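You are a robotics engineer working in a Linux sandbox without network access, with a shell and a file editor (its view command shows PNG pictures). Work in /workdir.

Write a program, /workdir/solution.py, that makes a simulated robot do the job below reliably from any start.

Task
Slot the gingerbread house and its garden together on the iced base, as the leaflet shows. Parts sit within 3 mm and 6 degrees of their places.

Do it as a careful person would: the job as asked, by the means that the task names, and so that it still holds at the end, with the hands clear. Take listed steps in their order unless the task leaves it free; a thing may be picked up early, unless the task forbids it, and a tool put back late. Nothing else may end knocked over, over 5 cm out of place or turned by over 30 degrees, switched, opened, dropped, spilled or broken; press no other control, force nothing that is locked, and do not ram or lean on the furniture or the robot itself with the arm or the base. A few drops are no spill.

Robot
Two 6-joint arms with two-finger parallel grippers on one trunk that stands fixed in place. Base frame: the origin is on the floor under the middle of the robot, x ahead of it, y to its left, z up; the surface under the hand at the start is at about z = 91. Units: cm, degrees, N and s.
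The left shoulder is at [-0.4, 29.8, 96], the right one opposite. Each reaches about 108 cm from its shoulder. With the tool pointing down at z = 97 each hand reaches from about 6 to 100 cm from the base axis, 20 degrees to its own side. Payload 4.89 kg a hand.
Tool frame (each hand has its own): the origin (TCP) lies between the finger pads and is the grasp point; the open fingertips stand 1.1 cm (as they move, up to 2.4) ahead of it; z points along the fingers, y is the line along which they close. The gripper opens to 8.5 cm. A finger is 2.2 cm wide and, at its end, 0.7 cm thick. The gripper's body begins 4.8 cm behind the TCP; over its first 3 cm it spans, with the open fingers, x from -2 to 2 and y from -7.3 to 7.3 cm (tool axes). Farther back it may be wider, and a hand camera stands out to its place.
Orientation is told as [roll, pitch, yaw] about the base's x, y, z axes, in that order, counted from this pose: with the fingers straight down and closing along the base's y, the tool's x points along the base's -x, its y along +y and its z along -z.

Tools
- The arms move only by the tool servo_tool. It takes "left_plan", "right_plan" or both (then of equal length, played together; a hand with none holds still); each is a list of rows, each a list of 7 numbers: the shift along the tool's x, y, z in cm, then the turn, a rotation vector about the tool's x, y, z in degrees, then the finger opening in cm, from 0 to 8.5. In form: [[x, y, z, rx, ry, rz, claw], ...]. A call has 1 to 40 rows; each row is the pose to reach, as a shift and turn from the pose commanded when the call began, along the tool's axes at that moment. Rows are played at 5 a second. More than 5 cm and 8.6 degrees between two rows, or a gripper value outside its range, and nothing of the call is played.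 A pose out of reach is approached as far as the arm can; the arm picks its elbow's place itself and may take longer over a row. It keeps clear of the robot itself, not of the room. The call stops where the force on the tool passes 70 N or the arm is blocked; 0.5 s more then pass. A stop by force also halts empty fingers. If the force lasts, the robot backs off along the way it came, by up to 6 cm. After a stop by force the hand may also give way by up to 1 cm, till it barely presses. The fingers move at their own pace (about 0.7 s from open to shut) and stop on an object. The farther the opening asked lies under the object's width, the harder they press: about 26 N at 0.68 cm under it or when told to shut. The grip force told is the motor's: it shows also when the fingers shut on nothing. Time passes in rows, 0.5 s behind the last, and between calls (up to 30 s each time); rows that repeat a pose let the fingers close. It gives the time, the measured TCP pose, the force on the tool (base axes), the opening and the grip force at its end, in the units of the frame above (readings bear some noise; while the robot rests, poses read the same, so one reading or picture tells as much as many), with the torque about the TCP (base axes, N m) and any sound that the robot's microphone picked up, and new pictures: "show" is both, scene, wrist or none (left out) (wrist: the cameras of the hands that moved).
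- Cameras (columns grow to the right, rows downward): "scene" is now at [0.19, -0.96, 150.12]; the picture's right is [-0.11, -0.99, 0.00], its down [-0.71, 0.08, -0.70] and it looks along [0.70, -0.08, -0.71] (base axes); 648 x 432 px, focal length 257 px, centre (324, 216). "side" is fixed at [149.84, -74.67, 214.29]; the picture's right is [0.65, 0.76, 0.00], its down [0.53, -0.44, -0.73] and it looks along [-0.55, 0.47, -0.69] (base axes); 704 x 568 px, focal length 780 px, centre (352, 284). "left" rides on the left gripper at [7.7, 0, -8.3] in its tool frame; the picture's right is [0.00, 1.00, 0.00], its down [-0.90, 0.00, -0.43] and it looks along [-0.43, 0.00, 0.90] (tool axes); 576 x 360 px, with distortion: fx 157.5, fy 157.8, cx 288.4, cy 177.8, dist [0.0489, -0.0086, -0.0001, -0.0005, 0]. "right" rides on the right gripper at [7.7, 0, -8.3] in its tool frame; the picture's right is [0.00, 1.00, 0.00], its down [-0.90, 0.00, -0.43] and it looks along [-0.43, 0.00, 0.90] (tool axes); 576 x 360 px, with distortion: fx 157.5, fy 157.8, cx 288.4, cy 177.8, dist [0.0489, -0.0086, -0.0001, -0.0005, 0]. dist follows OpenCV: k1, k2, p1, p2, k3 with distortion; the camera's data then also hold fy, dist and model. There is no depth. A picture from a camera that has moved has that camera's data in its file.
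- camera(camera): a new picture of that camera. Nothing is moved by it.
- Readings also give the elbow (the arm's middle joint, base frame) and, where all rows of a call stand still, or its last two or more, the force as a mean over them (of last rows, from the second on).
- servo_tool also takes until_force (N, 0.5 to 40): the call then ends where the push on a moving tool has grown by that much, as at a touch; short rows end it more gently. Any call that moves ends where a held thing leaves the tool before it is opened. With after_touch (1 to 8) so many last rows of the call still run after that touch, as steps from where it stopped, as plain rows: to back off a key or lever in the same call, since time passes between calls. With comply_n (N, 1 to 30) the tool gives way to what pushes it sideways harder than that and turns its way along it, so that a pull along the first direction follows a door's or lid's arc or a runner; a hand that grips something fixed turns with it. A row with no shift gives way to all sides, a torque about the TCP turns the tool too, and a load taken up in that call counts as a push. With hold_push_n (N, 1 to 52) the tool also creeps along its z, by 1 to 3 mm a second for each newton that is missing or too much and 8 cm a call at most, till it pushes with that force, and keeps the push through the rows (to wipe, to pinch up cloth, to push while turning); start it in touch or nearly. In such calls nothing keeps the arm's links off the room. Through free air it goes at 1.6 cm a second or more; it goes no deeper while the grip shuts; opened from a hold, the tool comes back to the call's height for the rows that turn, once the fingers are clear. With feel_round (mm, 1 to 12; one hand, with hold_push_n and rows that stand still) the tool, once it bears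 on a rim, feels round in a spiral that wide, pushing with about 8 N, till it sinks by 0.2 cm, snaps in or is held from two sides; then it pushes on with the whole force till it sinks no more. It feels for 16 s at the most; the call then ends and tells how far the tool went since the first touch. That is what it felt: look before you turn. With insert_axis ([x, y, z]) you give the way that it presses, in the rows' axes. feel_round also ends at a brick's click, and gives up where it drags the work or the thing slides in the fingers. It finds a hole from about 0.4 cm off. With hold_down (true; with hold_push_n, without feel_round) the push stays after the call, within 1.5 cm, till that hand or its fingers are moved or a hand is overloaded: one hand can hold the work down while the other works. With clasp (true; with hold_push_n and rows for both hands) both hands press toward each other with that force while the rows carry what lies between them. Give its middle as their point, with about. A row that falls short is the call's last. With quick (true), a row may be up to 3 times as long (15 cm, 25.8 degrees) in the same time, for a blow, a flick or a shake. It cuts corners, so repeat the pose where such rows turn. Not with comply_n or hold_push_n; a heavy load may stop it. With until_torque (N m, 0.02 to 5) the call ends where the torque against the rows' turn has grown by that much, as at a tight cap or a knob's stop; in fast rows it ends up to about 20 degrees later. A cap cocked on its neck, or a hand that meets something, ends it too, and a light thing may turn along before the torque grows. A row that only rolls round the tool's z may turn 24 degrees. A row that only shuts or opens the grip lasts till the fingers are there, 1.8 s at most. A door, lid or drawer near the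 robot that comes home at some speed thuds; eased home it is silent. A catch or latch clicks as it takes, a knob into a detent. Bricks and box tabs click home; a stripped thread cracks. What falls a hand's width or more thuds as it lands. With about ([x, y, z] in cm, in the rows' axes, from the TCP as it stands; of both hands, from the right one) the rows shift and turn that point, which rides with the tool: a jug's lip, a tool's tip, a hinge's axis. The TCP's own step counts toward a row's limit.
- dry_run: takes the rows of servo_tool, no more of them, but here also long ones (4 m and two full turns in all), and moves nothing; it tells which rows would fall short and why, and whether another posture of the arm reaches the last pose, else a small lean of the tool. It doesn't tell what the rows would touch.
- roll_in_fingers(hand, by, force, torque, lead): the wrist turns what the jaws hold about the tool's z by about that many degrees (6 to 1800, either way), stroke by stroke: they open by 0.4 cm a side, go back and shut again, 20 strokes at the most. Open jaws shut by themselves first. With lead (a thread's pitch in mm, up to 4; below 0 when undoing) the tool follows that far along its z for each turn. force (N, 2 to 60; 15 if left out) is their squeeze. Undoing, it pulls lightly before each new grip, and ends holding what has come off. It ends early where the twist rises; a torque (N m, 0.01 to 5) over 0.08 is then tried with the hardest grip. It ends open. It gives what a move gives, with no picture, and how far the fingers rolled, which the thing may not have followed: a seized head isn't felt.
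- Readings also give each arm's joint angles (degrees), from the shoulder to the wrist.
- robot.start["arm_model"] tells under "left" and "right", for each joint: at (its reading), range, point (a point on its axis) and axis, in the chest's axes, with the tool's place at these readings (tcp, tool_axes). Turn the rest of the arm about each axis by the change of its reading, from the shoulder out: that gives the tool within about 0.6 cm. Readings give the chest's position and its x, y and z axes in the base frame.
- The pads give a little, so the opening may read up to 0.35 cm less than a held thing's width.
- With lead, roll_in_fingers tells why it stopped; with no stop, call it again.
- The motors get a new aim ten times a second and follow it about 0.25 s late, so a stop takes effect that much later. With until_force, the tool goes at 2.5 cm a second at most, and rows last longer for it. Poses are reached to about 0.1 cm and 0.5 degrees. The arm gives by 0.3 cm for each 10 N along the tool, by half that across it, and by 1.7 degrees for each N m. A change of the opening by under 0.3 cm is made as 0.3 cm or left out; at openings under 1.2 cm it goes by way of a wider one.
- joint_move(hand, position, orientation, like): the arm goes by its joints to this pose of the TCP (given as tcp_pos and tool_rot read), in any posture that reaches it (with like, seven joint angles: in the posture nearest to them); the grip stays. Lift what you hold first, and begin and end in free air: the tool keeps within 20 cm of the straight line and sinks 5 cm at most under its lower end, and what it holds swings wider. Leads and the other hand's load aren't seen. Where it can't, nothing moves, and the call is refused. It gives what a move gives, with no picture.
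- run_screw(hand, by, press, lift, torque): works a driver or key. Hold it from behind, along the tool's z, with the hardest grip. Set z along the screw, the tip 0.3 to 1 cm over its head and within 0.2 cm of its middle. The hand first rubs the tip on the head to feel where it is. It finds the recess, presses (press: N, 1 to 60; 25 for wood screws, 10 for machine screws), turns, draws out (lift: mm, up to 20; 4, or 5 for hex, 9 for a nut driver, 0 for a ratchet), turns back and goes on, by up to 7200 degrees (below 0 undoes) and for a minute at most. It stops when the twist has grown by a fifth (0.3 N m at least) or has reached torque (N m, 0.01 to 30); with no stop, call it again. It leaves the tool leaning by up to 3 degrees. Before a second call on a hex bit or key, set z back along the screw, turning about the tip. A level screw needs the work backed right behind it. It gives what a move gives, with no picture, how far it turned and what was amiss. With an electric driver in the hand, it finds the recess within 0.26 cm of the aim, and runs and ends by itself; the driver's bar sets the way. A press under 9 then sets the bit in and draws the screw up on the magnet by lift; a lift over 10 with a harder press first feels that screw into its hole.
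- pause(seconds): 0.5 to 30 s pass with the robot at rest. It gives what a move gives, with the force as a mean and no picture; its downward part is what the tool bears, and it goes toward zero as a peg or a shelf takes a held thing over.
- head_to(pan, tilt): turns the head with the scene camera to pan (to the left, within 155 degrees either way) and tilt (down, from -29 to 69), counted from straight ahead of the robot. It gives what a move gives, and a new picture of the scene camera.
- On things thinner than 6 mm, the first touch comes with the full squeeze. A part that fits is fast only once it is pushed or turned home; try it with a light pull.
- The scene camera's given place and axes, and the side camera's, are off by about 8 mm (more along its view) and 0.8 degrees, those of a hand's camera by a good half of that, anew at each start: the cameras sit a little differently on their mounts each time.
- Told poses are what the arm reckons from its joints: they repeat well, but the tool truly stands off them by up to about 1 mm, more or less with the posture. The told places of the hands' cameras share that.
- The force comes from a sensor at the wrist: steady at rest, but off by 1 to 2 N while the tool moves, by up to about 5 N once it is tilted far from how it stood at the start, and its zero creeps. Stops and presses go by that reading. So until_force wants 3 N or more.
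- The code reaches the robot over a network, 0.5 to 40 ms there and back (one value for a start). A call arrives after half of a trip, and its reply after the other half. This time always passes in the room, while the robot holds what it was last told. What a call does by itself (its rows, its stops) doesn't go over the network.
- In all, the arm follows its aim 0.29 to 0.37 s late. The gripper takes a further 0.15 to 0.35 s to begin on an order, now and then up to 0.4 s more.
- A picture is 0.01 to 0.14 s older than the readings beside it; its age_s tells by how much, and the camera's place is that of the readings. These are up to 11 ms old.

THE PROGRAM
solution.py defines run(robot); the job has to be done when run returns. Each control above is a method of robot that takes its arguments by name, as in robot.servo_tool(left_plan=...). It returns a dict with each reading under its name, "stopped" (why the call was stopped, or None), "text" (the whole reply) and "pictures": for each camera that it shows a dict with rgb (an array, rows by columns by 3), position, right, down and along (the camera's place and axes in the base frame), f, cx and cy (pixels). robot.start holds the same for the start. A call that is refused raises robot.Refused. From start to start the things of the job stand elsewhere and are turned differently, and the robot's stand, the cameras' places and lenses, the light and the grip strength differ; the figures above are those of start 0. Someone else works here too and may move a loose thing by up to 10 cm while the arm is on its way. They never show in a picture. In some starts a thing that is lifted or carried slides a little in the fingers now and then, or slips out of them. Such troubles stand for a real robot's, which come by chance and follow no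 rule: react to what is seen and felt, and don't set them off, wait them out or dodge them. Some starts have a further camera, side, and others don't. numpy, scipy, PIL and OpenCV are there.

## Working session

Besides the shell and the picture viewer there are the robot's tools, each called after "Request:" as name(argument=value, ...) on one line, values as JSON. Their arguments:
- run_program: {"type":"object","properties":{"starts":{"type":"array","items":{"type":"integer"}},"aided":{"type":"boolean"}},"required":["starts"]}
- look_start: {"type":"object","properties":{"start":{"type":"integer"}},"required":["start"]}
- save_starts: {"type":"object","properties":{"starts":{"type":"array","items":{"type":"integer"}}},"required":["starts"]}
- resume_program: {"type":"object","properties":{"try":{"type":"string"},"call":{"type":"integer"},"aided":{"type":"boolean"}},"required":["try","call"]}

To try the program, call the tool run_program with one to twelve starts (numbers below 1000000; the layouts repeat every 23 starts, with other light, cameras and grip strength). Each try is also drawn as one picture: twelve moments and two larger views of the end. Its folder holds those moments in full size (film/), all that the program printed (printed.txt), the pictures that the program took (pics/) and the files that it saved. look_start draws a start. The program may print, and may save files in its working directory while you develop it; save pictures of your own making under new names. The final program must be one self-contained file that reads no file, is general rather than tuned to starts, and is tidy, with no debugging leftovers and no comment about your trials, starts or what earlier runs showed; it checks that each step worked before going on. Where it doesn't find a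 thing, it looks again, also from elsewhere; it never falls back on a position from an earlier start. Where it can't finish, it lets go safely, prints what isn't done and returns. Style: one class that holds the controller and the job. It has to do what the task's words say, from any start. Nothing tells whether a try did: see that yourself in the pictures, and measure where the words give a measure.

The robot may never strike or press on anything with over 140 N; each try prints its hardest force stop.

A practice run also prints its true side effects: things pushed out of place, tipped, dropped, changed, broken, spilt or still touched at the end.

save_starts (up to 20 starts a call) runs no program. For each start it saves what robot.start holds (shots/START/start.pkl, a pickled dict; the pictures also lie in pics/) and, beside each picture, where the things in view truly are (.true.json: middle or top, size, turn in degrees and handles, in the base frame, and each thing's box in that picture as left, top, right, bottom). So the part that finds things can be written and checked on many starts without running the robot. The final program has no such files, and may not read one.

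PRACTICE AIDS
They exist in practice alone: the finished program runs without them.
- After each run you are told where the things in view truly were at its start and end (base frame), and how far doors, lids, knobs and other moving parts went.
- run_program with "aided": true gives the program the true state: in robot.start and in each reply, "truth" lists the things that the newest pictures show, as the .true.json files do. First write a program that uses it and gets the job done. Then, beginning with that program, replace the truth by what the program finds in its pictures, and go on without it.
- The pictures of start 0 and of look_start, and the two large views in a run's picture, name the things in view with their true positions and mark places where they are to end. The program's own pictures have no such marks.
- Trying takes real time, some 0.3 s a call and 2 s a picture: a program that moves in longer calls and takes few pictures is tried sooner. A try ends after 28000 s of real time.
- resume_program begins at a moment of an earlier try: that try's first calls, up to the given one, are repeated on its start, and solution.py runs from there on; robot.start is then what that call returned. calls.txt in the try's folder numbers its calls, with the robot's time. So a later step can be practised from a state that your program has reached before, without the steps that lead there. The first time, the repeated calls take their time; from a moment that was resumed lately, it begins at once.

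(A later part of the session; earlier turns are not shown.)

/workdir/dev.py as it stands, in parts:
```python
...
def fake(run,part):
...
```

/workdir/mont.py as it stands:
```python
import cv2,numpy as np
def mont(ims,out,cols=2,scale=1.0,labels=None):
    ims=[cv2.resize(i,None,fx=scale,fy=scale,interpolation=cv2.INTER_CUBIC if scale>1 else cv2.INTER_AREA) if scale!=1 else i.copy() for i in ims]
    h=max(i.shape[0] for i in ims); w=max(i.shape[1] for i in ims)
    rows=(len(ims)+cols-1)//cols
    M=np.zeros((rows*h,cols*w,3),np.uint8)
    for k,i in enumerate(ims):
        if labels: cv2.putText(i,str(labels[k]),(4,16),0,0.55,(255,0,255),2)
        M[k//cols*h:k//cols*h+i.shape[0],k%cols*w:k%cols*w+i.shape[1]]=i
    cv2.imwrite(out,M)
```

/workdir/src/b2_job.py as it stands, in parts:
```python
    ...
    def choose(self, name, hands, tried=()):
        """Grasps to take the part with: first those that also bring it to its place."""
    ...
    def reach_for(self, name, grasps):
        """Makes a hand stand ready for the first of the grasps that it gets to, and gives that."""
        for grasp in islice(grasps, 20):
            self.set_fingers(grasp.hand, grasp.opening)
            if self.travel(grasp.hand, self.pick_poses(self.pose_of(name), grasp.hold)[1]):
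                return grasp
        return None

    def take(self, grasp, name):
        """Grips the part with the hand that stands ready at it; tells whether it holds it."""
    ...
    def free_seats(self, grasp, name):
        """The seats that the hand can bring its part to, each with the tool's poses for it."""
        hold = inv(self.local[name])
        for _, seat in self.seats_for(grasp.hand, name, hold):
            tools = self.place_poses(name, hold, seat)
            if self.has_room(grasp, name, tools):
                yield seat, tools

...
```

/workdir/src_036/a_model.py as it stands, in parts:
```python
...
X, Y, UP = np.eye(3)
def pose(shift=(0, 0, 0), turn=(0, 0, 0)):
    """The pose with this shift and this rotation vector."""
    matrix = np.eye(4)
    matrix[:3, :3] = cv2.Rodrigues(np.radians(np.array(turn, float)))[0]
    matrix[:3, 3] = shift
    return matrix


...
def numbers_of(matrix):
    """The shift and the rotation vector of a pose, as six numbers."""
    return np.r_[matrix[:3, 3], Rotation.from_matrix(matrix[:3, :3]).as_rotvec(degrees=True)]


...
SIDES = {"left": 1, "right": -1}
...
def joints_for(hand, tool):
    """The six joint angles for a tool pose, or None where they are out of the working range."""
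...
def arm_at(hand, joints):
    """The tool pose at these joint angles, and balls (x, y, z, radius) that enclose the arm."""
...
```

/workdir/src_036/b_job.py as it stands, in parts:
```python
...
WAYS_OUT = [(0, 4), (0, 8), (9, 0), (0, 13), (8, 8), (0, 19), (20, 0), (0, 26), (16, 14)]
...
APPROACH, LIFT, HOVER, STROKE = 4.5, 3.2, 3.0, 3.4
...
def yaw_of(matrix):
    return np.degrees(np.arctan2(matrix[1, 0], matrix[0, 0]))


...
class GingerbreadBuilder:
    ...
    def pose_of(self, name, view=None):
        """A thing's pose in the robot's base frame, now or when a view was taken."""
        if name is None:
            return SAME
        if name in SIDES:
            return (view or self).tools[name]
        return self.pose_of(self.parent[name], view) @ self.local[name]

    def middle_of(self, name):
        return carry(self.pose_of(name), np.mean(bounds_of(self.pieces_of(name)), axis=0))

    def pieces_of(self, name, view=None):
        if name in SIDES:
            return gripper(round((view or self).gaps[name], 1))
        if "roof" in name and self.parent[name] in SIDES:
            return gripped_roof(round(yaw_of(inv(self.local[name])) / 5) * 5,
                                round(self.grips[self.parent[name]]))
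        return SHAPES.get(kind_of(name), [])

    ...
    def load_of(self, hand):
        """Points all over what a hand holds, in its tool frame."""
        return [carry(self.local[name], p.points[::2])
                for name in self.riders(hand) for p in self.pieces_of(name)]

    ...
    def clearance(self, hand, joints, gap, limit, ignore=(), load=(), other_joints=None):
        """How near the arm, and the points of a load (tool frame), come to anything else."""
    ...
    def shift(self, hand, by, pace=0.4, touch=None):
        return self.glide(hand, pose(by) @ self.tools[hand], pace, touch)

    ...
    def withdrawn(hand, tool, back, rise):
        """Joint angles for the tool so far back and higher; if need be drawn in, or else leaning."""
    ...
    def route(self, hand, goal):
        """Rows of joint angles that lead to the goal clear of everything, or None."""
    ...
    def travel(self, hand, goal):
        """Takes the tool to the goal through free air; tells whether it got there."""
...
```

```bash
cd /workdir && sed -n 331,693p src/b_job.py; cat src/z_debug.py dev.py | head -170
```

```text
                path.insert(0, before[path[0]])
            if path[0] < 0:
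                break
            legs = list(zip(path, path[1:]))
            closed = next((leg for leg in legs if not is_open(*leg)), None)
            if closed is None:
                return [joints for a, b in legs for joints in self.leg(hand, stops[a], stops[b])] + [last]
            lengths[closed] = np.inf
        return None

    def travel(self, hand, goal):
        """Takes the tool to the goal through free air; tells whether it got there."""
        route = self.route(hand, goal)
        if route is None:
            return False
        tools = [arm_at(hand, joints)[0] for joints in route]
        while tools:
            rows = []
            while tools and len(rows) < 40 and not (rows and norm(rows[-1][3:]) > 140):
                end = tools.pop(0)
                rows.append(numbers_of(inv(self.tools[hand]) @ end))
            stopped = self.play(hand, rows)["stopped"]
            miss = numbers_of(inv(self.tools[hand]) @ end)
            if stopped or norm(miss[:3]) > 0.7 or norm(miss[3:]) > 2:
                return False
        return True

    def park(self, *hands):
        """Takes these hands, or both, out of the way; one may have to wait for the other."""
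        for hand in hands or (*SIDES, *SIDES):
            rest = arm_at(hand, AT_REST)[0]
            if norm(self.tools[hand][:3, 3] - rest[:3, 3]) > 1:
                self.travel(hand, rest)

    def make_way_for(self, hand):
        self.park(other(hand))
        if norm(self.joints[other(hand)] - AT_REST) > 5:
            self.park()

    # ------------------------------------------------------------ taking pictures

    @staticmethod
    def told_pose(picture):
        return from_axes(picture["position"], picture["along"], picture["down"])

    def view_from(self, camera, picture):
        image = picture["rgb"].astype(np.float32)
        return SimpleNamespace(camera=camera + " camera", lens=picture, image=image,
                               tools=dict(self.tools), gaps=dict(self.gaps))

    def snap(self, hand):
        reply = self.play(hand, np.zeros((2, 6)), show="wrist")
        return self.view_from(hand, reply["pictures"][hand])

    def overview(self, pan=0, tilt=42):
        self.park()
        reply = self.robot.head_to(pan=pan, tilt=tilt)
        self.read(reply)
        self.put("scene camera", self.told_pose(reply["pictures"]["scene"]))
        return self.view_from("scene", reply["pictures"]["scene"])

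    def viewpoints(self, hand, point, offsets, roll=None, clear_to=4, postures=()):
        """Tool poses from which the hand sees the point from about one of the offsets, the best first.

        The line of sight has to be free up to `clear_to` from the point. The hand also keeps
        clear of the postures that the other arm is going to take.
        """
        wish = np.r_[self.joints[hand][:5], self.joints[hand][5] if roll is None else roll]
        mount = pose(-self.local[hand + " camera"][:3, 3])
        choices = []
        for offset in np.array(offsets, float):
            ways = np.array([unit(offset), *[way for way in SKY if angle(way, offset) < 55]])
            free = self.cast(point + norm(offset) * ways, -ways, without=[hand])[0] > norm(offset) - clear_to
            for way, farther, turn in product(ways[free], (1, 1.3, 1.7), range(0, 360, 45)):
                tool = (from_axes(point + way * norm(offset) * farther, -way, (0.1, 1, 0))
                        @ pose(turn=(0, 0, turn)) @ mount)
                joints = joints_for(hand, tool)
                if joints is not None:
                    choices.append((angle(way, offset) / 14 + 5 * farther + strain(joints) / 2
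                                    + norm(joints - wish) / 90, joints, tool))
        for _, joints, tool in cheapest_first(choices)[:300]:
            if all(self.clearance(hand, joints, self.openings[hand], 3, other_joints=at) >= 3
                   for at in (None, *postures)):
                yield tool

    def look(self, hand, *sight, **options):
        """A list of one view from one of the viewpoints; empty if there is no way to any."""
        tools = islice(self.viewpoints(hand, *sight, **options), 8)
        return [self.snap(hand)] if any(self.travel(hand, tool) for tool in tools) else []

    def look_round(self, point, azimuths, distance, elevation):
        """Views of the point from several sides, taken by the nearer hand."""
        hand = "left" if point[1] > 0 else "right"
        self.make_way_for(hand)
        return [view for azimuth in azimuths for view in
                self.look(hand, point, [slanted(azimuth, elevation, distance)], clear_to=7)]

    # ------------------------------------------------------------ measuring by edges

    def cast(self, origins, rays, view=None, without=()):
        """How far rays run in the model, without some things, and the colours that they meet."""
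        runs, colours = np.full(len(rays), np.inf), np.full(len(rays), COLOUR_NUMBER["room"])
        for name in (name for name in [*self.local, *SIDES] if name not in without):
            into = inv(self.pose_of(name, view))
            starts, turned = np.broadcast_to(carry(into, origins), rays.shape), rays @ into[:3, :3].T
            for p in self.pieces_of(name, view):
                which, run = hits(p, starts, turned)
                nearer = run < runs[which]
                runs[which[nearer]], colours[which[nearer]] = run[nearer], p.colour
        return runs, colours

    def edges(self, name, view, reach):
        """Pairs the thing's edges, where the model says that they show, with the picture's."""
        reach = max(reach, 4) if "lollipop" in name else reach  # a glossy ball's rim is blurred
        pieces = [p for p in self.pieces_of(name, view) if p.colour not in UNMEASURED]
        points = np.vstack([p.points for p in pieces])
        camera = self.pose_of(view.camera, view)
        to_camera = inv(camera) @ self.pose_of(name, view)
        seen = carry(to_camera, points)
        rays = unit(seen)
        across = unit(np.cross(rays, np.vstack([p.directions for p in pieces]) @ to_camera[:3, :3].T))
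        pixels = project(view.lens, seen)
        keep = np.flatnonzero((rays[:, 2] > 0.42) & np.all(pixels > reach + 3, axis=1)
                              & np.all(pixels < np.array(view.image.shape[1::-1]) - reach - 4, axis=1))

        def either_side(width):
            turned = np.vstack([unit(rays[keep] + sign * width * across[keep]) for sign in (-1, 1)])
            runs, colours = self.cast(camera[:3, 3], turned @ camera[:3, :3].T, view)
            return runs.reshape(2, -1).min(0), colours.reshape(2, -1).T

        runs, colours = either_side(1e-4)
        shows = ((np.abs(runs - norm(seen[keep], axis=1)) < 0.15) & (colours[:, 0] != colours[:, 1])
                 & np.all(colours != COLOUR_NUMBER["unknown"], axis=1))
        keep, colours = keep[shows], colours[shows]
        single = np.unique((pixels[keep] / 1.5).round(), axis=0, return_index=True)[1]
        keep, colours = keep[single], colours[single]
        lone = np.all(either_side(1.6 / view.lens["f"])[1] == colours, axis=1)
        keep, colours = keep[lone], colours[lone]
        if not len(keep):
            return None
        along = project(view.lens, seen[keep] + 0.01 * np.cross(across[keep], rays[keep])) - pixels[keep]
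        normals = unit(along[:, ::-1] * (1, -1))
        aside = project(view.lens, seen[keep] + 0.01 * across[keep]) - pixels[keep]
        normals *= np.sign((normals * aside).sum(1))[:, None]
        offsets, found = find_edges(view.image, pixels[keep], normals, colours, reach)
        outward = np.where(colours[:, 0] == pieces[0].colour, 1, -1) * ("lollipop" in name)
        return SimpleNamespace(name=name, view=view, points=points[keep][found], count=len(keep),
                               normals=normals[found], outward=outward[found],
                               pixels=(pixels[keep] + offsets[:, None] * normals)[found])

    def edge_errors(self, edges):
        """How far the edges lie off, in pixels. A ball may look a little larger or smaller."""
        view = edges.view
        to_camera = inv(self.pose_of(view.camera, view)) @ self.pose_of(edges.name, view)
        errors = ((project(view.lens, carry(to_camera, edges.points)) - edges.pixels)
                  * edges.normals).sum(1)
        swelling = np.clip(errors, -1.5, 1.5) @ edges.outward / (len(errors) + 4)
        return errors - swelling * edges.outward

    def pair_edges(self, names, views, reach):
        return [edges for name in names for view in views if (edges := self.edges(name, view, reach))]

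    def match(self, names, views):
        """The share of the things' edges that show where the model has them."""
        pairs = self.pair_edges(names, views, 2)
        return (sum((np.abs(self.edge_errors(edges)) < 0.8).sum() for edges in pairs)
                / max(sum(edges.count for edges in pairs), 15))

    def choose_pose(self, name, choices, views):
        """Gives a thing that one of some poses (on its parent) that matches best; tells how well."""
        shares = []
        for self.local[name] in choices:
            shares.append(self.match([name], views))
        self.local[name] = choices[np.argmax(shares)]
        return max(shares)

    def fit(self, spreads, views, reach=4, seen=None):
        """Adjusts the poses of things, each by about its spread, till their edges match the views.

        What rides with a hand is adjusted along the tool's axes, all else along its own.
        """
        before = {name: self.local[name] for name in spreads}
        numbers = np.zeros(6 * len(spreads))

        def errors(trial):
            for name, six in zip(spreads, trial.reshape(-1, 6)):
                in_hand = self.parent[name] in SIDES
                self.local[name] = step(six) @ before[name] if in_hand else before[name] @ step(six)
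            return np.concatenate([self.edge_errors(edges) for edges in pairs])

        for width in [r for r in (12, 7, 4) if r <= reach] + [2.5, 2]:
            pairs = self.pair_edges(seen or spreads, views, width)
            if pairs:
                numbers = solve(errors, np.concatenate(list(spreads.values())), numbers)
                errors(numbers)

    # ------------------------------------------------------------ finding by colours

    def note_tint(self, view):
        """Takes a camera's colour cast from the base, which is white."""
        to_camera = inv(self.pose_of(view.camera, view)) @ self.pose_of("base")
        points = np.array(list(product(range(-12, 13, 2), range(-8, 9, 2), [0])))
        white = np.median(sample(view.image, project(view.lens, carry(to_camera, points))[None])[0], axis=0)
        self.tints[view.camera] = (white + 1) / (white.mean() + 1)

    def probes(self, name, members):
        """Points in and round a thing (its own frame) that should show a colour, or should not."""
        inside, outside = {}, {}
        flat = Y if name in PLACES and is_plate(name) else UP
        for member in members:
            at = inv(self.pose_of(name)) @ self.pose_of(member)
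            for p in self.pieces_of(member):
                colour, spokes = list(COLOURS)[p.colour], p.points - p.centre
                if colour not in ("wood", "shade", "stick", "paper", "unknown"):
                    inside.setdefault(colour, []).append(carry(at, p.centre + 0.7 * spokes))
                    if member == name and colour != "white" and name != "leaflet":
                        around = p.points + 0.8 * unit(spokes * (1 - flat))
                        outside.setdefault(colour, []).extend(
                            point for point in around[:, None]
                            if len(self.pieces_of(name)) < 3
                            or distance_to(self.pieces_of(name), point, np.zeros(1), 1) > 0.3)
        probes = []
        for groups, weight in ((inside, 1), (outside, -0.7)):
            for colour, points in groups.items():
                points = np.vstack(points)
                points = points[np.random.default_rng(0).permutation(len(points))[:60]]
                probes.append((colour, points, weight / len(points) / len(inside)))
        return probes

    def unexplained(self, view, members):
        """A mask of the pixels that show neither a hand nor a part other than these."""
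        mask = np.ones(view.image.shape[:2], np.float32)
        for name in [*SIDES, *{*PLACES, "leaflet"}.intersection(self.local).difference(members)]:
            to_camera = inv(self.pose_of(view.camera, view)) @ self.pose_of(name, view)
            for p in self.pieces_of(name, view):
                seen = carry(to_camera, np.vstack([p.corners, p.points]))
                seen = seen[unit(seen)[:, 2] > 0.3]
                if len(seen) and norm(carry(to_camera, p.centre)) > 3:
                    outline = cv2.convexHull(project(view.lens, seen).round().astype(np.int32))
                    cv2.fillConvexPoly(mask, outline, 0)
        return cv2.erode(mask, np.ones((3, 3)))

    def sights(self, views, members):
        return [(view, colour_maps(view.image / self.tints.get(view.camera, 1)),
                 self.unexplained(view, members)) for view in views]

    def scan(self, name, views, around, extent, heights, yaws, attitude=SAME):
        """Tries a thing all over an area and leaves it where its colours fit best; gives that fit."""
        cell = 0.4
        self.put(name, SAME)
        members = self.riders(name) + ([] if name == "board" else [name])
        probes = [(colour, carry(attitude, points), weight)
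                  for colour, points, weight in self.probes(name, members)]
        border = int(max(norm(points[:, :2], axis=1).max() for _, points, _ in probes) / cell) + 2
        counts = (np.broadcast_to(extent, 2) / cell).astype(int)
        grid = np.stack(np.meshgrid(*[centre + cell * np.arange(-n - border, n + border + 1)
                                      for centre, n in zip(around[:2], counts)], indexing="ij"), -1)
        rows, columns = 2 * counts + 1
        places = grid[border:-border, border:-border].reshape(-1, 2)
        sights = self.sights(views, members)

        @lru_cache(maxsize=None)
        def layer(colour, z):
            total, weight = np.zeros(grid.shape[:2], np.float32), 0.15 * np.sqrt(len(views))
            for view, maps, mask in sights:
                seen = carry(inv(self.pose_of(view.camera, view)),
                             np.dstack([grid, np.full(grid.shape[:2], z)]))
                pixels = project(view.lens, seen)
                shows = (unit(seen)[..., 2] > 0.42) * sample(mask, pixels)
                total, weight = total + shows * sample(maps[colour], pixels), weight + shows
            return total / (weight + 1e-6)

        best = (-np.inf,)
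        for height, yaw in product(heights, yaws):
            score = np.zeros((rows, columns), np.float32)
< truncated lines 276-304 >
...                   total += weight * sample(shown, pixels).sum(1) / len(views)
            return total

        def varied(turns, middles, count, size):
            moves = chance.normal(size=(len(turns), count, 6)) * size * (np.arange(count) > 0)[:, None]
            turning = Rotation.from_rotvec(moves[..., 3:].reshape(-1, 3), degrees=True).as_matrix()
            return turning @ np.repeat(turns, count, 0), (middles[:, None] + moves[..., :3]).reshape(-1, 3)

        turns, middles = self.local[name][None, :3, :3], carry(self.local[name], [centre])
        starts, (turns, middles) = [self.local[name]], varied(turns, middles, 12000, doubt)
        if self.parent[name] is None:
            middles[1::2, 2] = self.top_at(middles[1::2], name) + 0.4 + np.abs(chance.normal(0, 2, 6000))
        for round_, scale in enumerate(np.geomspace(2, 0.1, 24)):
            keep = np.argsort(-scores(turns, middles))[:max(int(600 * 0.8 ** round_), 40)]
            count = 2400 // len(keep)
            turns, middles = varied(turns[keep], middles[keep], count, scale * np.minimum(doubt, spread(1, 12)))
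            best = scores(turns, middles).reshape(-1, count).argmax(1) + count * np.arange(len(keep))
            turns, middles = turns[best], middles[best]
        for k in np.argsort(-scores(turns, middles)):
            start = from_axes(middles[k], turns[k][:, 2], turns[k][:, 1]) @ pose(-centre)
            if all(norm((start - earlier) * (4, 4, 4, 1)) > 0.8 for earlier in starts):
                starts.append(start)
        found = []
        for self.local[name] in starts[:8]:
            self.fit({name: np.minimum(doubt, spread(0.5, 5))}, views, 7)
            score = scores(self.local[name][None, :3, :3], carry(self.local[name], [centre]))[0]
            found.append((-score - self.match([name], views), score, self.local[name]))
        _, score, self.local[name] = cheapest_first(found)[0]
        return score

    def stick_scores(self, name, view, ways):
        """How well the view shows a lollipop's stick, were it to point along each of the ways."""
        camera = self.pose_of(view.camera, view)
        to_camera = inv(camera) @ self.pose_of(name, view)
        seen = carry(to_camera, -ways[:, None] * np.linspace(1.5, STICK - 0.2, 15)[:, None])
        aside = unit(np.cross(seen, to_camera[:3, 3]))
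        pixels = project(view.lens, seen[..., None, :] + ACROSS_STICK[:, None] * aside[..., None, :])
        profiles = np.log(sample(view.image, pixels.reshape(len(ways), -1, 2)) / self.tints[view.camera] + 6)
        likeness = stick_likeness(profiles.reshape(len(ways), 5, 3, -1, 3).mean(2))
        middles = seen[:, 1::3].reshape(-1, 3)
        runs, colours = self.cast(camera[:3, 3], unit(middles) @ camera[:3, :3].T, view, [name])
        shows = ((runs > norm(middles, axis=1) - 0.2) & (colours != COLOUR_NUMBER["hole"])
                 & (norm(np.cross(unit(middles), to_camera[:3, 3]), axis=1) > 1.4))
        return (likeness * shows.reshape(-1, 5)).mean(1)

    def find_stick(self, name, views, doubt):
        """Turns a lollipop about its ball, by about so much, to where the views show its stick.

        Gives how well they show it: 1 for each view that shows all of it plainly.
        """
        ways = np.vstack([UP, directions_all_round(5000)])
        ways = ways[ways[:, 2] >= np.cos(np.radians(min(4 * doubt, 180)))]
        nudges = np.array(list(product(range(-5, 6), range(-5, 6), [0])))
        for spacing in (0.012, 0.003, 0):
            scores = sum(self.stick_scores(name, view, ways) for view in views)
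            best = np.argmax(scores - 0.1 * np.log1p((np.degrees(np.arccos(ways[:, 2])) / doubt) ** 2))
            turn = turn_onto(UP, ways[best])
            ways = unit(carry(turn, UP + spacing * nudges))
        self.local[name] = self.local[name] @ turn
        return scores[best]


import pickle, time, traceback, copy
np.set_printoptions(suppress=True, precision=2, linewidth=170)
LOG = open('log.txt', 'w'); SNAPS = []; STATE = dict(calls=0, t=0, truth={}, depth=0)
def log(*a): print('%3d %6.1f' % (STATE['calls'], STATE['t']), ' ' * STATE['depth'], *a, file=LOG, flush=True)
class Spy:
    def __init__(self, robot): self.robot = robot; self.start = robot.start; self.Refused = robot.Refused
    def __getattr__(self, k):
        def call(**kw):
            try: r = getattr(self.robot, k)(**kw)
            except self.Refused as e: log('REFUSED', e); raise
            STATE['calls'] += 1; STATE['t'] = r['t']
            for p in (r.get('pictures') or {}).values(): p['call'] = STATE['calls']
            if 'out of reach' in r['text']: log('SHORT', r['text'].split('out of reach')[1][:130].replace('\n', ' '))
            for h in SIDES:
                if norm(r[h + '_contact_force']) > 7.5: log('FORCE', h, r[h + '_contact_force'])
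            if r.get('truth'): STATE['truth'] = r['truth']
            if r['stopped']: log('STOP', r['stopped'].replace('the force on the tool changed by as much as was asked','touch')[:150])
            return r
        return call
def traced(name, show):
    inner = getattr(GingerbreadBuilder, name)
    def outer(self, *a, **k):
        before = (dict(self.local), dict(self.parent)); t = time.process_time(); STATE['depth'] += 1
        r = inner(self, *a, **k); STATE['depth'] -= 1
        text = show(self, r, *a, **k)
        if text is not None:
            views = [x for x in a if isinstance(x, list) and x and isinstance(x[0], SimpleNamespace)]
            tag = ''
            if views and name in ('recognise', 'measure_held', 'recognise_base', 'scan', 'find_stick'):
                light = [SimpleNamespace(**dict(vars(v), image=None)) for v in views[0]]
                SNAPS.append(dict(what=name, args=[x for x in a if isinstance(x, str)], views=light, before=before, after=(dict(self.local), dict(self.parent)), tints=dict(self.tints), grips=dict(self.grips), truth=STATE['truth']))
                tag = '#%d' % (len(SNAPS) - 1)
            log(name + tag, *[x for x in a if isinstance(x, str)], text, '(%.0fs)' % (time.process_time() - t) if time.process_time() - t > 4 else '')
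        return r
    setattr(GingerbreadBuilder, name, outer)
def where(s, n):
    if n not in s.local: return 'unknown'
    p = s.parent[n]
    if p == 'base': return 'off place %s' % min((numbers_of(inv(PLACES[n]) @ s.local[n] @ inv(t)) for _, t in s.seats(n)), key=lambda x: norm(x[3:]))
    if p == 'board': return 'off rack %s' % numbers_of(inv(pose(RACKED[n])) @ s.local[n])
    T = s.pose_of(n); return 'mid %s yaw %.1f tilt %.1f' % (s.middle_of(n), yaw_of(T), angle(T[:3, 2], UP))
def shares(s, names, views): return [round(float(s.match(names, [v])), 2) for v in views]
traced('scan', lambda s, r, n, *a: '%.2f %s' % (r, where(s, n)))
traced('find_stick', lambda s, r, n, v, d: '%.2f %s %s' % (r, np.array([s.stick_scores(n, x, UP[None])[0] for x in v]), numbers_of(s.local[n] @ HOLD[n]) if s.parent[n] in SIDES else where(s, n)))
traced('measure_stick', lambda s, r, g, n: '%s at %s way %s' % (r, s.tools[g.hand][:3, 3], -s.local[n][:3, 2]))
traced('calibrate', lambda s, r, h: '%s %s' % (r, where(s, 'base')))
traced('locate_board', lambda s, r: '%s %s' % (r, numbers_of(s.pose_of('board'))))
traced('recognise_base', lambda s, r, v: '%s %s %s' % (r, where(s, 'base'), shares(s, ['base'], v)))
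traced('recognise', lambda s, r, n, v: '%s %s %s' % (r, where(s, n), shares(s, [n], v)))
HOLD = {}
def picked(s, r, g, n):
    h = g.hand; HOLD[n] = g.hold; return h + ' MAKESHIFT' * g.makeshift + ' %s gap %.2f grip %.1f lean %.0f joints %s F %s' % (r, s.gaps[h], s.grips[h], angle(s.tools[h][:3, 2], -UP), s.joints[h].round(), s.forces[h])
traced('take', picked)
traced('hand_over', lambda s, r, g, n: '%s -> %s' % (g.hand, r.hand))
traced('drag', lambda s, r, n: '%s F %s' % (r, s.forces[r or 'left']))
traced('slide_home', lambda s, r, g, n: where(s, n))
traced('tumble', lambda s, r, n, v, d: '%.2f %.2f %s' % (r, s.match([n], v), where(s, n)))
traced('reach_for', lambda s, r, n, g: None if r else 'NO GRASP')
traced('measure_held', lambda s, r, g, n, v, reach: '%s slip %s %s' % (r, numbers_of(s.local[n] @ HOLD[n]), shares(s, [n], v)))
traced('align', lambda s, r, h, n, w: 'foot %s turn %s F %s' % (carry(inv(w) @ s.pose_of(n), (0, 0, HANDLING[kind_of(n)].foot)) - (0, 0, HANDLING[kind_of(n)].foot), numbers_of(inv(w) @ s.pose_of(n))[3:], s.forces[h]))
traced('lower', lambda s, r, g, n, *a: 'height %.2f F %s grip %.1f' % (r, s.forces[g.hand], s.grips[g.hand]))
traced('set_fingers', lambda s, r, h, o: 'ask %.2f gap %.2f grip %.1f' % (o, s.gaps[h], s.grips[h]) if o not in (2, 1.8, 2.4, 3.6, 2.8, 6.4, 7, 7.6) else None)
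traced('let_go', lambda s, r, h, n, *a: where(s, n))
traced('travel', lambda s, r, h, g: None if r else 'FAILED to %s' % g[:3, 3])
traced('look', lambda s, r, h, p, *a, **k: None if r else 'NONE at %s' % np.array(p))
traced('place', lambda s, r, g, n: '%s lean %.0f joints %s' % (s.parent[n] == 'base', angle(s.tools[g.hand][:3, 2], -UP), s.joints[g.hand].round()))
traced('set_down', lambda s, r, h, n, o: where(s, n))
traced('way_in', lambda s, r, n, seat, aside: '%d stages aside %s %s' % (len(r), aside, [where(s, x) for x in SUPPORTS[n]]) if n in SUPPORTS else None)
traced('assemble', lambda s, r, n: '==== %s' % r)
traced('inspect', lambda s, r: '%s' % r)
STATES = {}; RESUME = None
_assemble = GingerbreadBuilder.assemble
def assemble(self, name):
    STATES.setdefault(name, (STATE['calls'], dict(self.local), dict(self.parent), dict(self.tints), dict(self.openings)))
    pickle.dump(STATES, open('states.pkl', 'wb'))
    return _assemble(self, name)
GingerbreadBuilder.assemble = assemble
def resumed(robot):
    name, (calls, local, parent, tints, openings) = pickle.loads(RESUME)
    r = robot.servo_tool(left_plan=[[0] * 6 + [openings['left']]], right_plan=[[0] * 6 + [openings['right']]], show='wrist')
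    spy = Spy(robot); spy.start = r; STATE['calls'] = calls + 1
    b = GingerbreadBuilder(spy); b.local, b.parent, b.tints, b.openings = local, parent, tints, openings
    b.survey = lambda: True; todo = list(PLACES)[list(PLACES).index(name):]; inner = b.assemble
    b.assemble = lambda n: inner(n) if n in todo or len(STATES) >= len(todo) else True
    return b
def run(robot):
    b = resumed(robot) if RESUME else GingerbreadBuilder(Spy(robot))
    try: b.build()
    except Exception: log(traceback.format_exc()); print(traceback.format_exc()[-600:])
    pickle.dump(dict(snaps=SNAPS, start=b.robot.start), open('snaps.pkl', 'wb'))
    print('cpu %.0f' % time.process_time())
import sys,glob,pickle,importlib,time
import numpy as np, cv2
from types import SimpleNamespace
sys.path.insert(0,'/workdir')
src=''.join(open(f'/workdir/src/{f}.py').read() for f in ('a_model','b_job','b2_job'))
exec(compile(src,'core','exec'),globals())
from util import truth,start,load
from mont import mont
np.set_printoptions(suppress=True,precision=2,linewidth=170)
def survey(path):
    d=pickle.load(open(glob.glob(f'/workdir/runs/{path}')[0]+'/survey.pkl','rb'))
    b=GingerbreadBuilder(SimpleNamespace(start=d['start'])); b.local=d['local']; b.parent=d['parent']
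    for _,v in d['views']: v.image=v.lens['rgb'].astype(np.float32)
    return b,d['views']
def overlay(b,v,names,reach=2,s=2,gain=1.0,crop=None,wire=False):
    im=cv2.resize(np.clip(v.image[:,:,::-1]*gain,0,255).astype(np.uint8),None,fx=s,fy=s,interpolation=cv2.INTER_CUBIC)
    allp=[]
    for n in names:
        tc=inv(b.pose_of(v.camera,v))@b.pose_of(n,v)
        if wire:
            for p in b.pieces_of(n,v):
                X=carry(tc,p.points); X=X[X[:,2]>0.5]
                for q in project(v.lens,X): cv2.circle(im,tuple(((q+.5)*s-.5).round().astype(int).tolist()),0,(0,255,255),-1); allp.append(q)
            continue
        e=b.edges(n,v,reach)
        if not e: continue
        P=project(v.lens,carry(tc,e.points)); err=b.edge_errors(e)
        for p,q,r in zip(P,e.pixels,err):
            a=tuple(((p+.5)*s-.5).round().astype(int).tolist()); c=tuple(((q+.5)*s-.5).round().astype(int).tolist())
            cv2.line(im,a,c,(255,0,255),1); cv2.circle(im,a,0 if s<3 else 1,(0,255,0) if abs(r)<.8 else (0,0,255),-1); allp.append(p)
    if crop and allp:
        c=((np.min(allp,0)+np.max(allp,0))/2*s).astype(int); h=crop*s//2
        im=cv2.copyMakeBorder(im,h,h,h,h,0)[c[1]:c[1]+2*h,c[0]:c[0]+2*h]
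    return im
def showmaps(v):
    m=colour_maps(v.image); im=np.zeros_like(v.image)
    for k,c in dict(ginger=(0,100,200),green=(0,255,0),pink=(255,0,255),red=(0,0,255),yellow=(0,255,255),hole=(255,100,0),white=(50,50,50)).items(): im+=m[k][...,None]*np.array(c,np.float32)
    return im.clip(0,255).astype(np.uint8)
_cache={}
def snap(run,i,when='after'):
    if run not in _cache: _cache[run]=pickle.load(open(glob.glob(f'/workdir/runs/{run}')[0]+'/snaps.pkl','rb'))
    d=_cache[run]; s=d['snaps'][i]
    b=GingerbreadBuilder(SimpleNamespace(start=d['start'])); b.local,b.parent=map(dict,s[when]); b.tints=s['tints']; b.grips=dict(s.get('grips',{'left':5,'right':5}))
    for v in s['views']: v.image=v.lens['rgb'].astype(np.float32)
    if s['views']: b.tools=dict(s['views'][-1].tools); b.gaps=dict(s['views'][-1].gaps); b.joints={h:joints_for(h,b.tools[h]) for h in SIDES}
    return b,s['views'],s
def around(b,v,names,centre,crop=130,s=4,gain=1.2,reach=2,wire=False):
    im=overlay(b,v,names,reach,s,gain,None,wire)
    c=((project(v.lens,carry(inv(b.pose_of(v.camera,v)),centre))+.5)*s).astype(int); h=crop*s//2
    c=np.clip(c,0,im.shape[1::-1])
    return cv2.copyMakeBorder(im,h,h,h,h,0)[c[1]:c[1]+2*h,c[0]:c[0]+2*h]
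def mid(b,n,v): return carry(b.pose_of(n,v)@inv(b.pose_of(n)),b.middle_of(n))
class Fake:
    """kinematic stand-in for planning tests"""
    class Refused(Exception): pass
    def __init__(s,start): s.start=start; s.calls=0
def fake(run,part):
    d=glob.glob(f'/workdir/runs/{run}')[0]
    calls,local,parent,tints,openings=pickle.load(open(d+'/states.pkl','rb'))[part]
    b=GingerbreadBuilder(Fake(start(int(d.split('start')[-1])))); b.local,b.parent,b.tints=dict(local),dict(parent),tints
    for h in SIDES: b.joints[h]=np.array(AT_REST,float); b.tools[h]=arm_at(h,AT_REST)[0]; b.gaps[h]=b.openings[h]=2
    def play(hand,rows,**o):
        T=b.tools[hand]@step(rows[-1]); j=joints_for(hand,T); b.robot.calls+=1
        if j is None: return {'stopped':'reach'}
        b.tools[hand]=T; b.joints[hand]=j; b.gaps[hand]=b.openings[hand]; b.grips[hand]=0
        for n in b.riders(hand): b.gaps[hand]=max(b.gaps[hand],b.width.get(hand,0)); b.grips[hand]=5
        return {'stopped':None}
    b.play=play; b.width={}; b.snap=lambda h:None; b.tumble=b.fit=lambda *a,**k:None; b.match=lambda *a:1
    def grip(g): b.width[g.hand]=b.gaps[g.hand]=g.width; b.openings[g.hand]=g.width-.2; b.grips[g.hand]=5; return True
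    b.grip=grip
    return b
def rest(b):
    for h in SIDES: b.joints[h]=np.array(AT_REST,float); b.tools[h]=arm_at(h,AT_REST)[0]; b.gaps[h]=b.openings[h]=2
```

```bash
cd /workdir && cat > t48.py <<'E'
from dev import *
b=fake('036_start11','window gable'); n='window gable'
print(b.middle_of(n), b.middle_of('base'), yaw_of(b.pose_of('base')), b.middle_of('leaflet'))
g=next(b.choose(n,SIDES)); print(g.hand, numbers_of(g.hold))
print(b.reach_for(n,[g]) is not None, b.take(g,n))
b.shift(g.hand,LIFT*UP,0.15)
print(b.joints, b.clearance(g.hand,b.joints[g.hand],0.8,3,load=b.load_of(g.hand)))
for seat,tools in b.free_seats(g,n):
    t=time.time()
    r=b.route(g.hand,tools[2]); print(tools[2][:3,3], joints_for(g.hand,tools[2]), r is not None, b.clearance(g.hand,joints_for(g.hand,tools[2]),0.8,3,load=b.load_of(g.hand)), time.time()-t)
for way in WAYS_OUT:
    for j in b.withdrawn(g.hand,b.tools[g.hand],*way): print(way,j,arm_at(g.hand,j)[0][:3,3],b.clearance(g.hand,j,0.8,3,load=b.load_of(g.hand)))
E
python3 t48.py; ./lg 036_start11 140 160
```

```text
[81.41 29.49 99.02] [49.86  1.39 93.44] 69.2635749198197 [ 84.52  56.   104.35]
left [   0.     -0.     10.75 -180.      0.      0.  ]
True True
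{'left': array([-0.69, 37.96, 48.64, 86.57, 89.96, 87.95]), 'right': array([-23.,   0.,  62.,  62.,  90.,   0.])} -0.19475109435105176
[ 39.12   0.21 108.8 ] [ 38.29   2.33  96.68 102.47  92.65 -72.59] True 2.989999999999986 0.8503696918487549
[ 39.12   0.21 108.8 ] [ 38.29   2.33  96.68 102.47  92.65 107.41] True 2.989999999999986 0.8854262828826904
(0, 4) [-0.69 38.84 41.27 80.08 89.96 87.95] [ 81.42  29.5  111.62] 0.5858372246647446
(0, 4) [-0.69 38.84 41.27 80.08 89.96 87.95] [ 81.42  29.5  111.62] 0.5858372246647446
(0, 8) [-0.69 40.99 31.56 72.52 89.96 87.95] [ 81.42  29.5  115.62] 2.2874372246647448
(0, 8) [-0.69 40.99 31.56 72.52 89.96 87.95] [ 81.42  29.5  115.62] 2.2874372246647448
(9, 0) [-0.7  41.86 28.5  70.32 89.96 87.95] [ 81.42  29.5  116.62] 2.7088836086097707
(9, 0) [-0.7  41.86 28.5  70.32 89.96 87.95] [ 81.42  29.5  116.62] 2.7088836086097707
(0, 13) [-0.97 40.76 24.11 64.84 89.96 87.68] [ 79.44  29.82 120.62] 3
(0, 13) [-0.98 39.38 28.07 72.34 89.06 87.7 ] [ 81.42  29.5  120.62] 3
(8, 8) [-1.26 39.22 21.94 61.13 89.96 87.38] [ 77.48  30.16 123.62] 3
(8, 8) [-1.29 36.27 30.45 76.52 88.11 87.51] [ 81.42  29.5  123.62] 3
(0, 19) [-1.56 38.44 18.21 56.62 89.96 87.08] [ 75.5   30.48 126.62] 3
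(0, 19) [-1.29 40.86 17.4  68.06 88.11 87.51] [ 81.42  29.5  126.62] 3
(20, 0) [-1.9  34.07 24.18 58.22 89.96 86.75] [ 73.53  30.82 127.62] 3
(20, 0) [-1.62 34.64 28.84 78.19 87.12 87.39] [ 81.43  29.51 127.62] 3
(0, 26) [-2.99 28.8  22.34 51.11 89.96 85.65] [ 67.61  31.79 133.62] 3
(0, 26) [-2.28 30.01 31.64 86.16 85.05 87.44] [ 81.42  29.5  133.62] 3
(16, 14) [-3.87 27.46 16.69 44.12 89.96 84.78] [ 63.67  32.45 137.62] 3
(16, 14) [-2.63 29.53 28.6  87.55 83.97 87.59] [ 81.43  29.51 137.62] 3
144 recognise#33 window gable True off rack [-0.03 -0.01 -0.01 0.04 -0.09 0.03] [0.74, 0.6, 0.59] 
149 set_fingers left ask 0.60 gap 0.72 grip 24.6 
149 take window gable left True gap 0.72 grip 24.6 lean 0 joints [-1. 38. 54. 91. 90. 88.] F [-0.16 0.07 -0.16] 
158 measure_held#35 window gable True slip [0.2 -0.01 -0.04 0.07 -0.39 -0.01] [0.78, 0.79, 0.83] 
```

```bash
cd /workdir && cat >> t48.py <<'E'
print('----')
h=g.hand
for up in np.arange(0,6.1,1):
    j=joints_for(h,pose(up*UP)@b.tools[h]); out={}
    for name in b.local:
        if b.pieces_of(name) and name!=n:
            c=b.clearance(h,j,0.8,3,ignore=[x for x in b.local if x!=name],load=b.load_of(h)); c0=b.clearance(h,j,0.8,3,ignore=[x for x in b.local if x!=name])
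            if c<2: out[name]=(round(c,2),round(c0,2))
    print(up,out)
E
python3 t48.py | sed -n '/----/,$p'; grep -n "leaflet" src/a_model.py; grep -c "travel.*FAILED" runs/036*/log.txt
```

```text
----
0.0 {'board': (np.float64(1.29), 3), 'leaflet': (np.float64(-0.19), np.float64(2.67))}
1.0 {'leaflet': (np.float64(-0.14), 3)}
2.0 {'leaflet': (np.float64(-0.22), 3)}
3.0 {'leaflet': (np.float64(0.16), 3)}
4.0 {'leaflet': (np.float64(0.59), 3)}
5.0 {'leaflet': (np.float64(1.01), 3)}
6.0 {'leaflet': (np.float64(1.44), 3)}
139:    """A patch of the leaflet, which leans back."""
171:    "leaflet": [leaning("white", (-21, 21), (0, 26.7)), leaning("hole", (-19.7, 10.6), (24.5, 26.1)),
runs/036_start11/log.txt:5
runs/036_start16/log.txt:2
runs/036_start2/log.txt:4
runs/036_start21/log.txt:15
runs/036_start3/log.txt:6
runs/036_start6/log.txt:7
```

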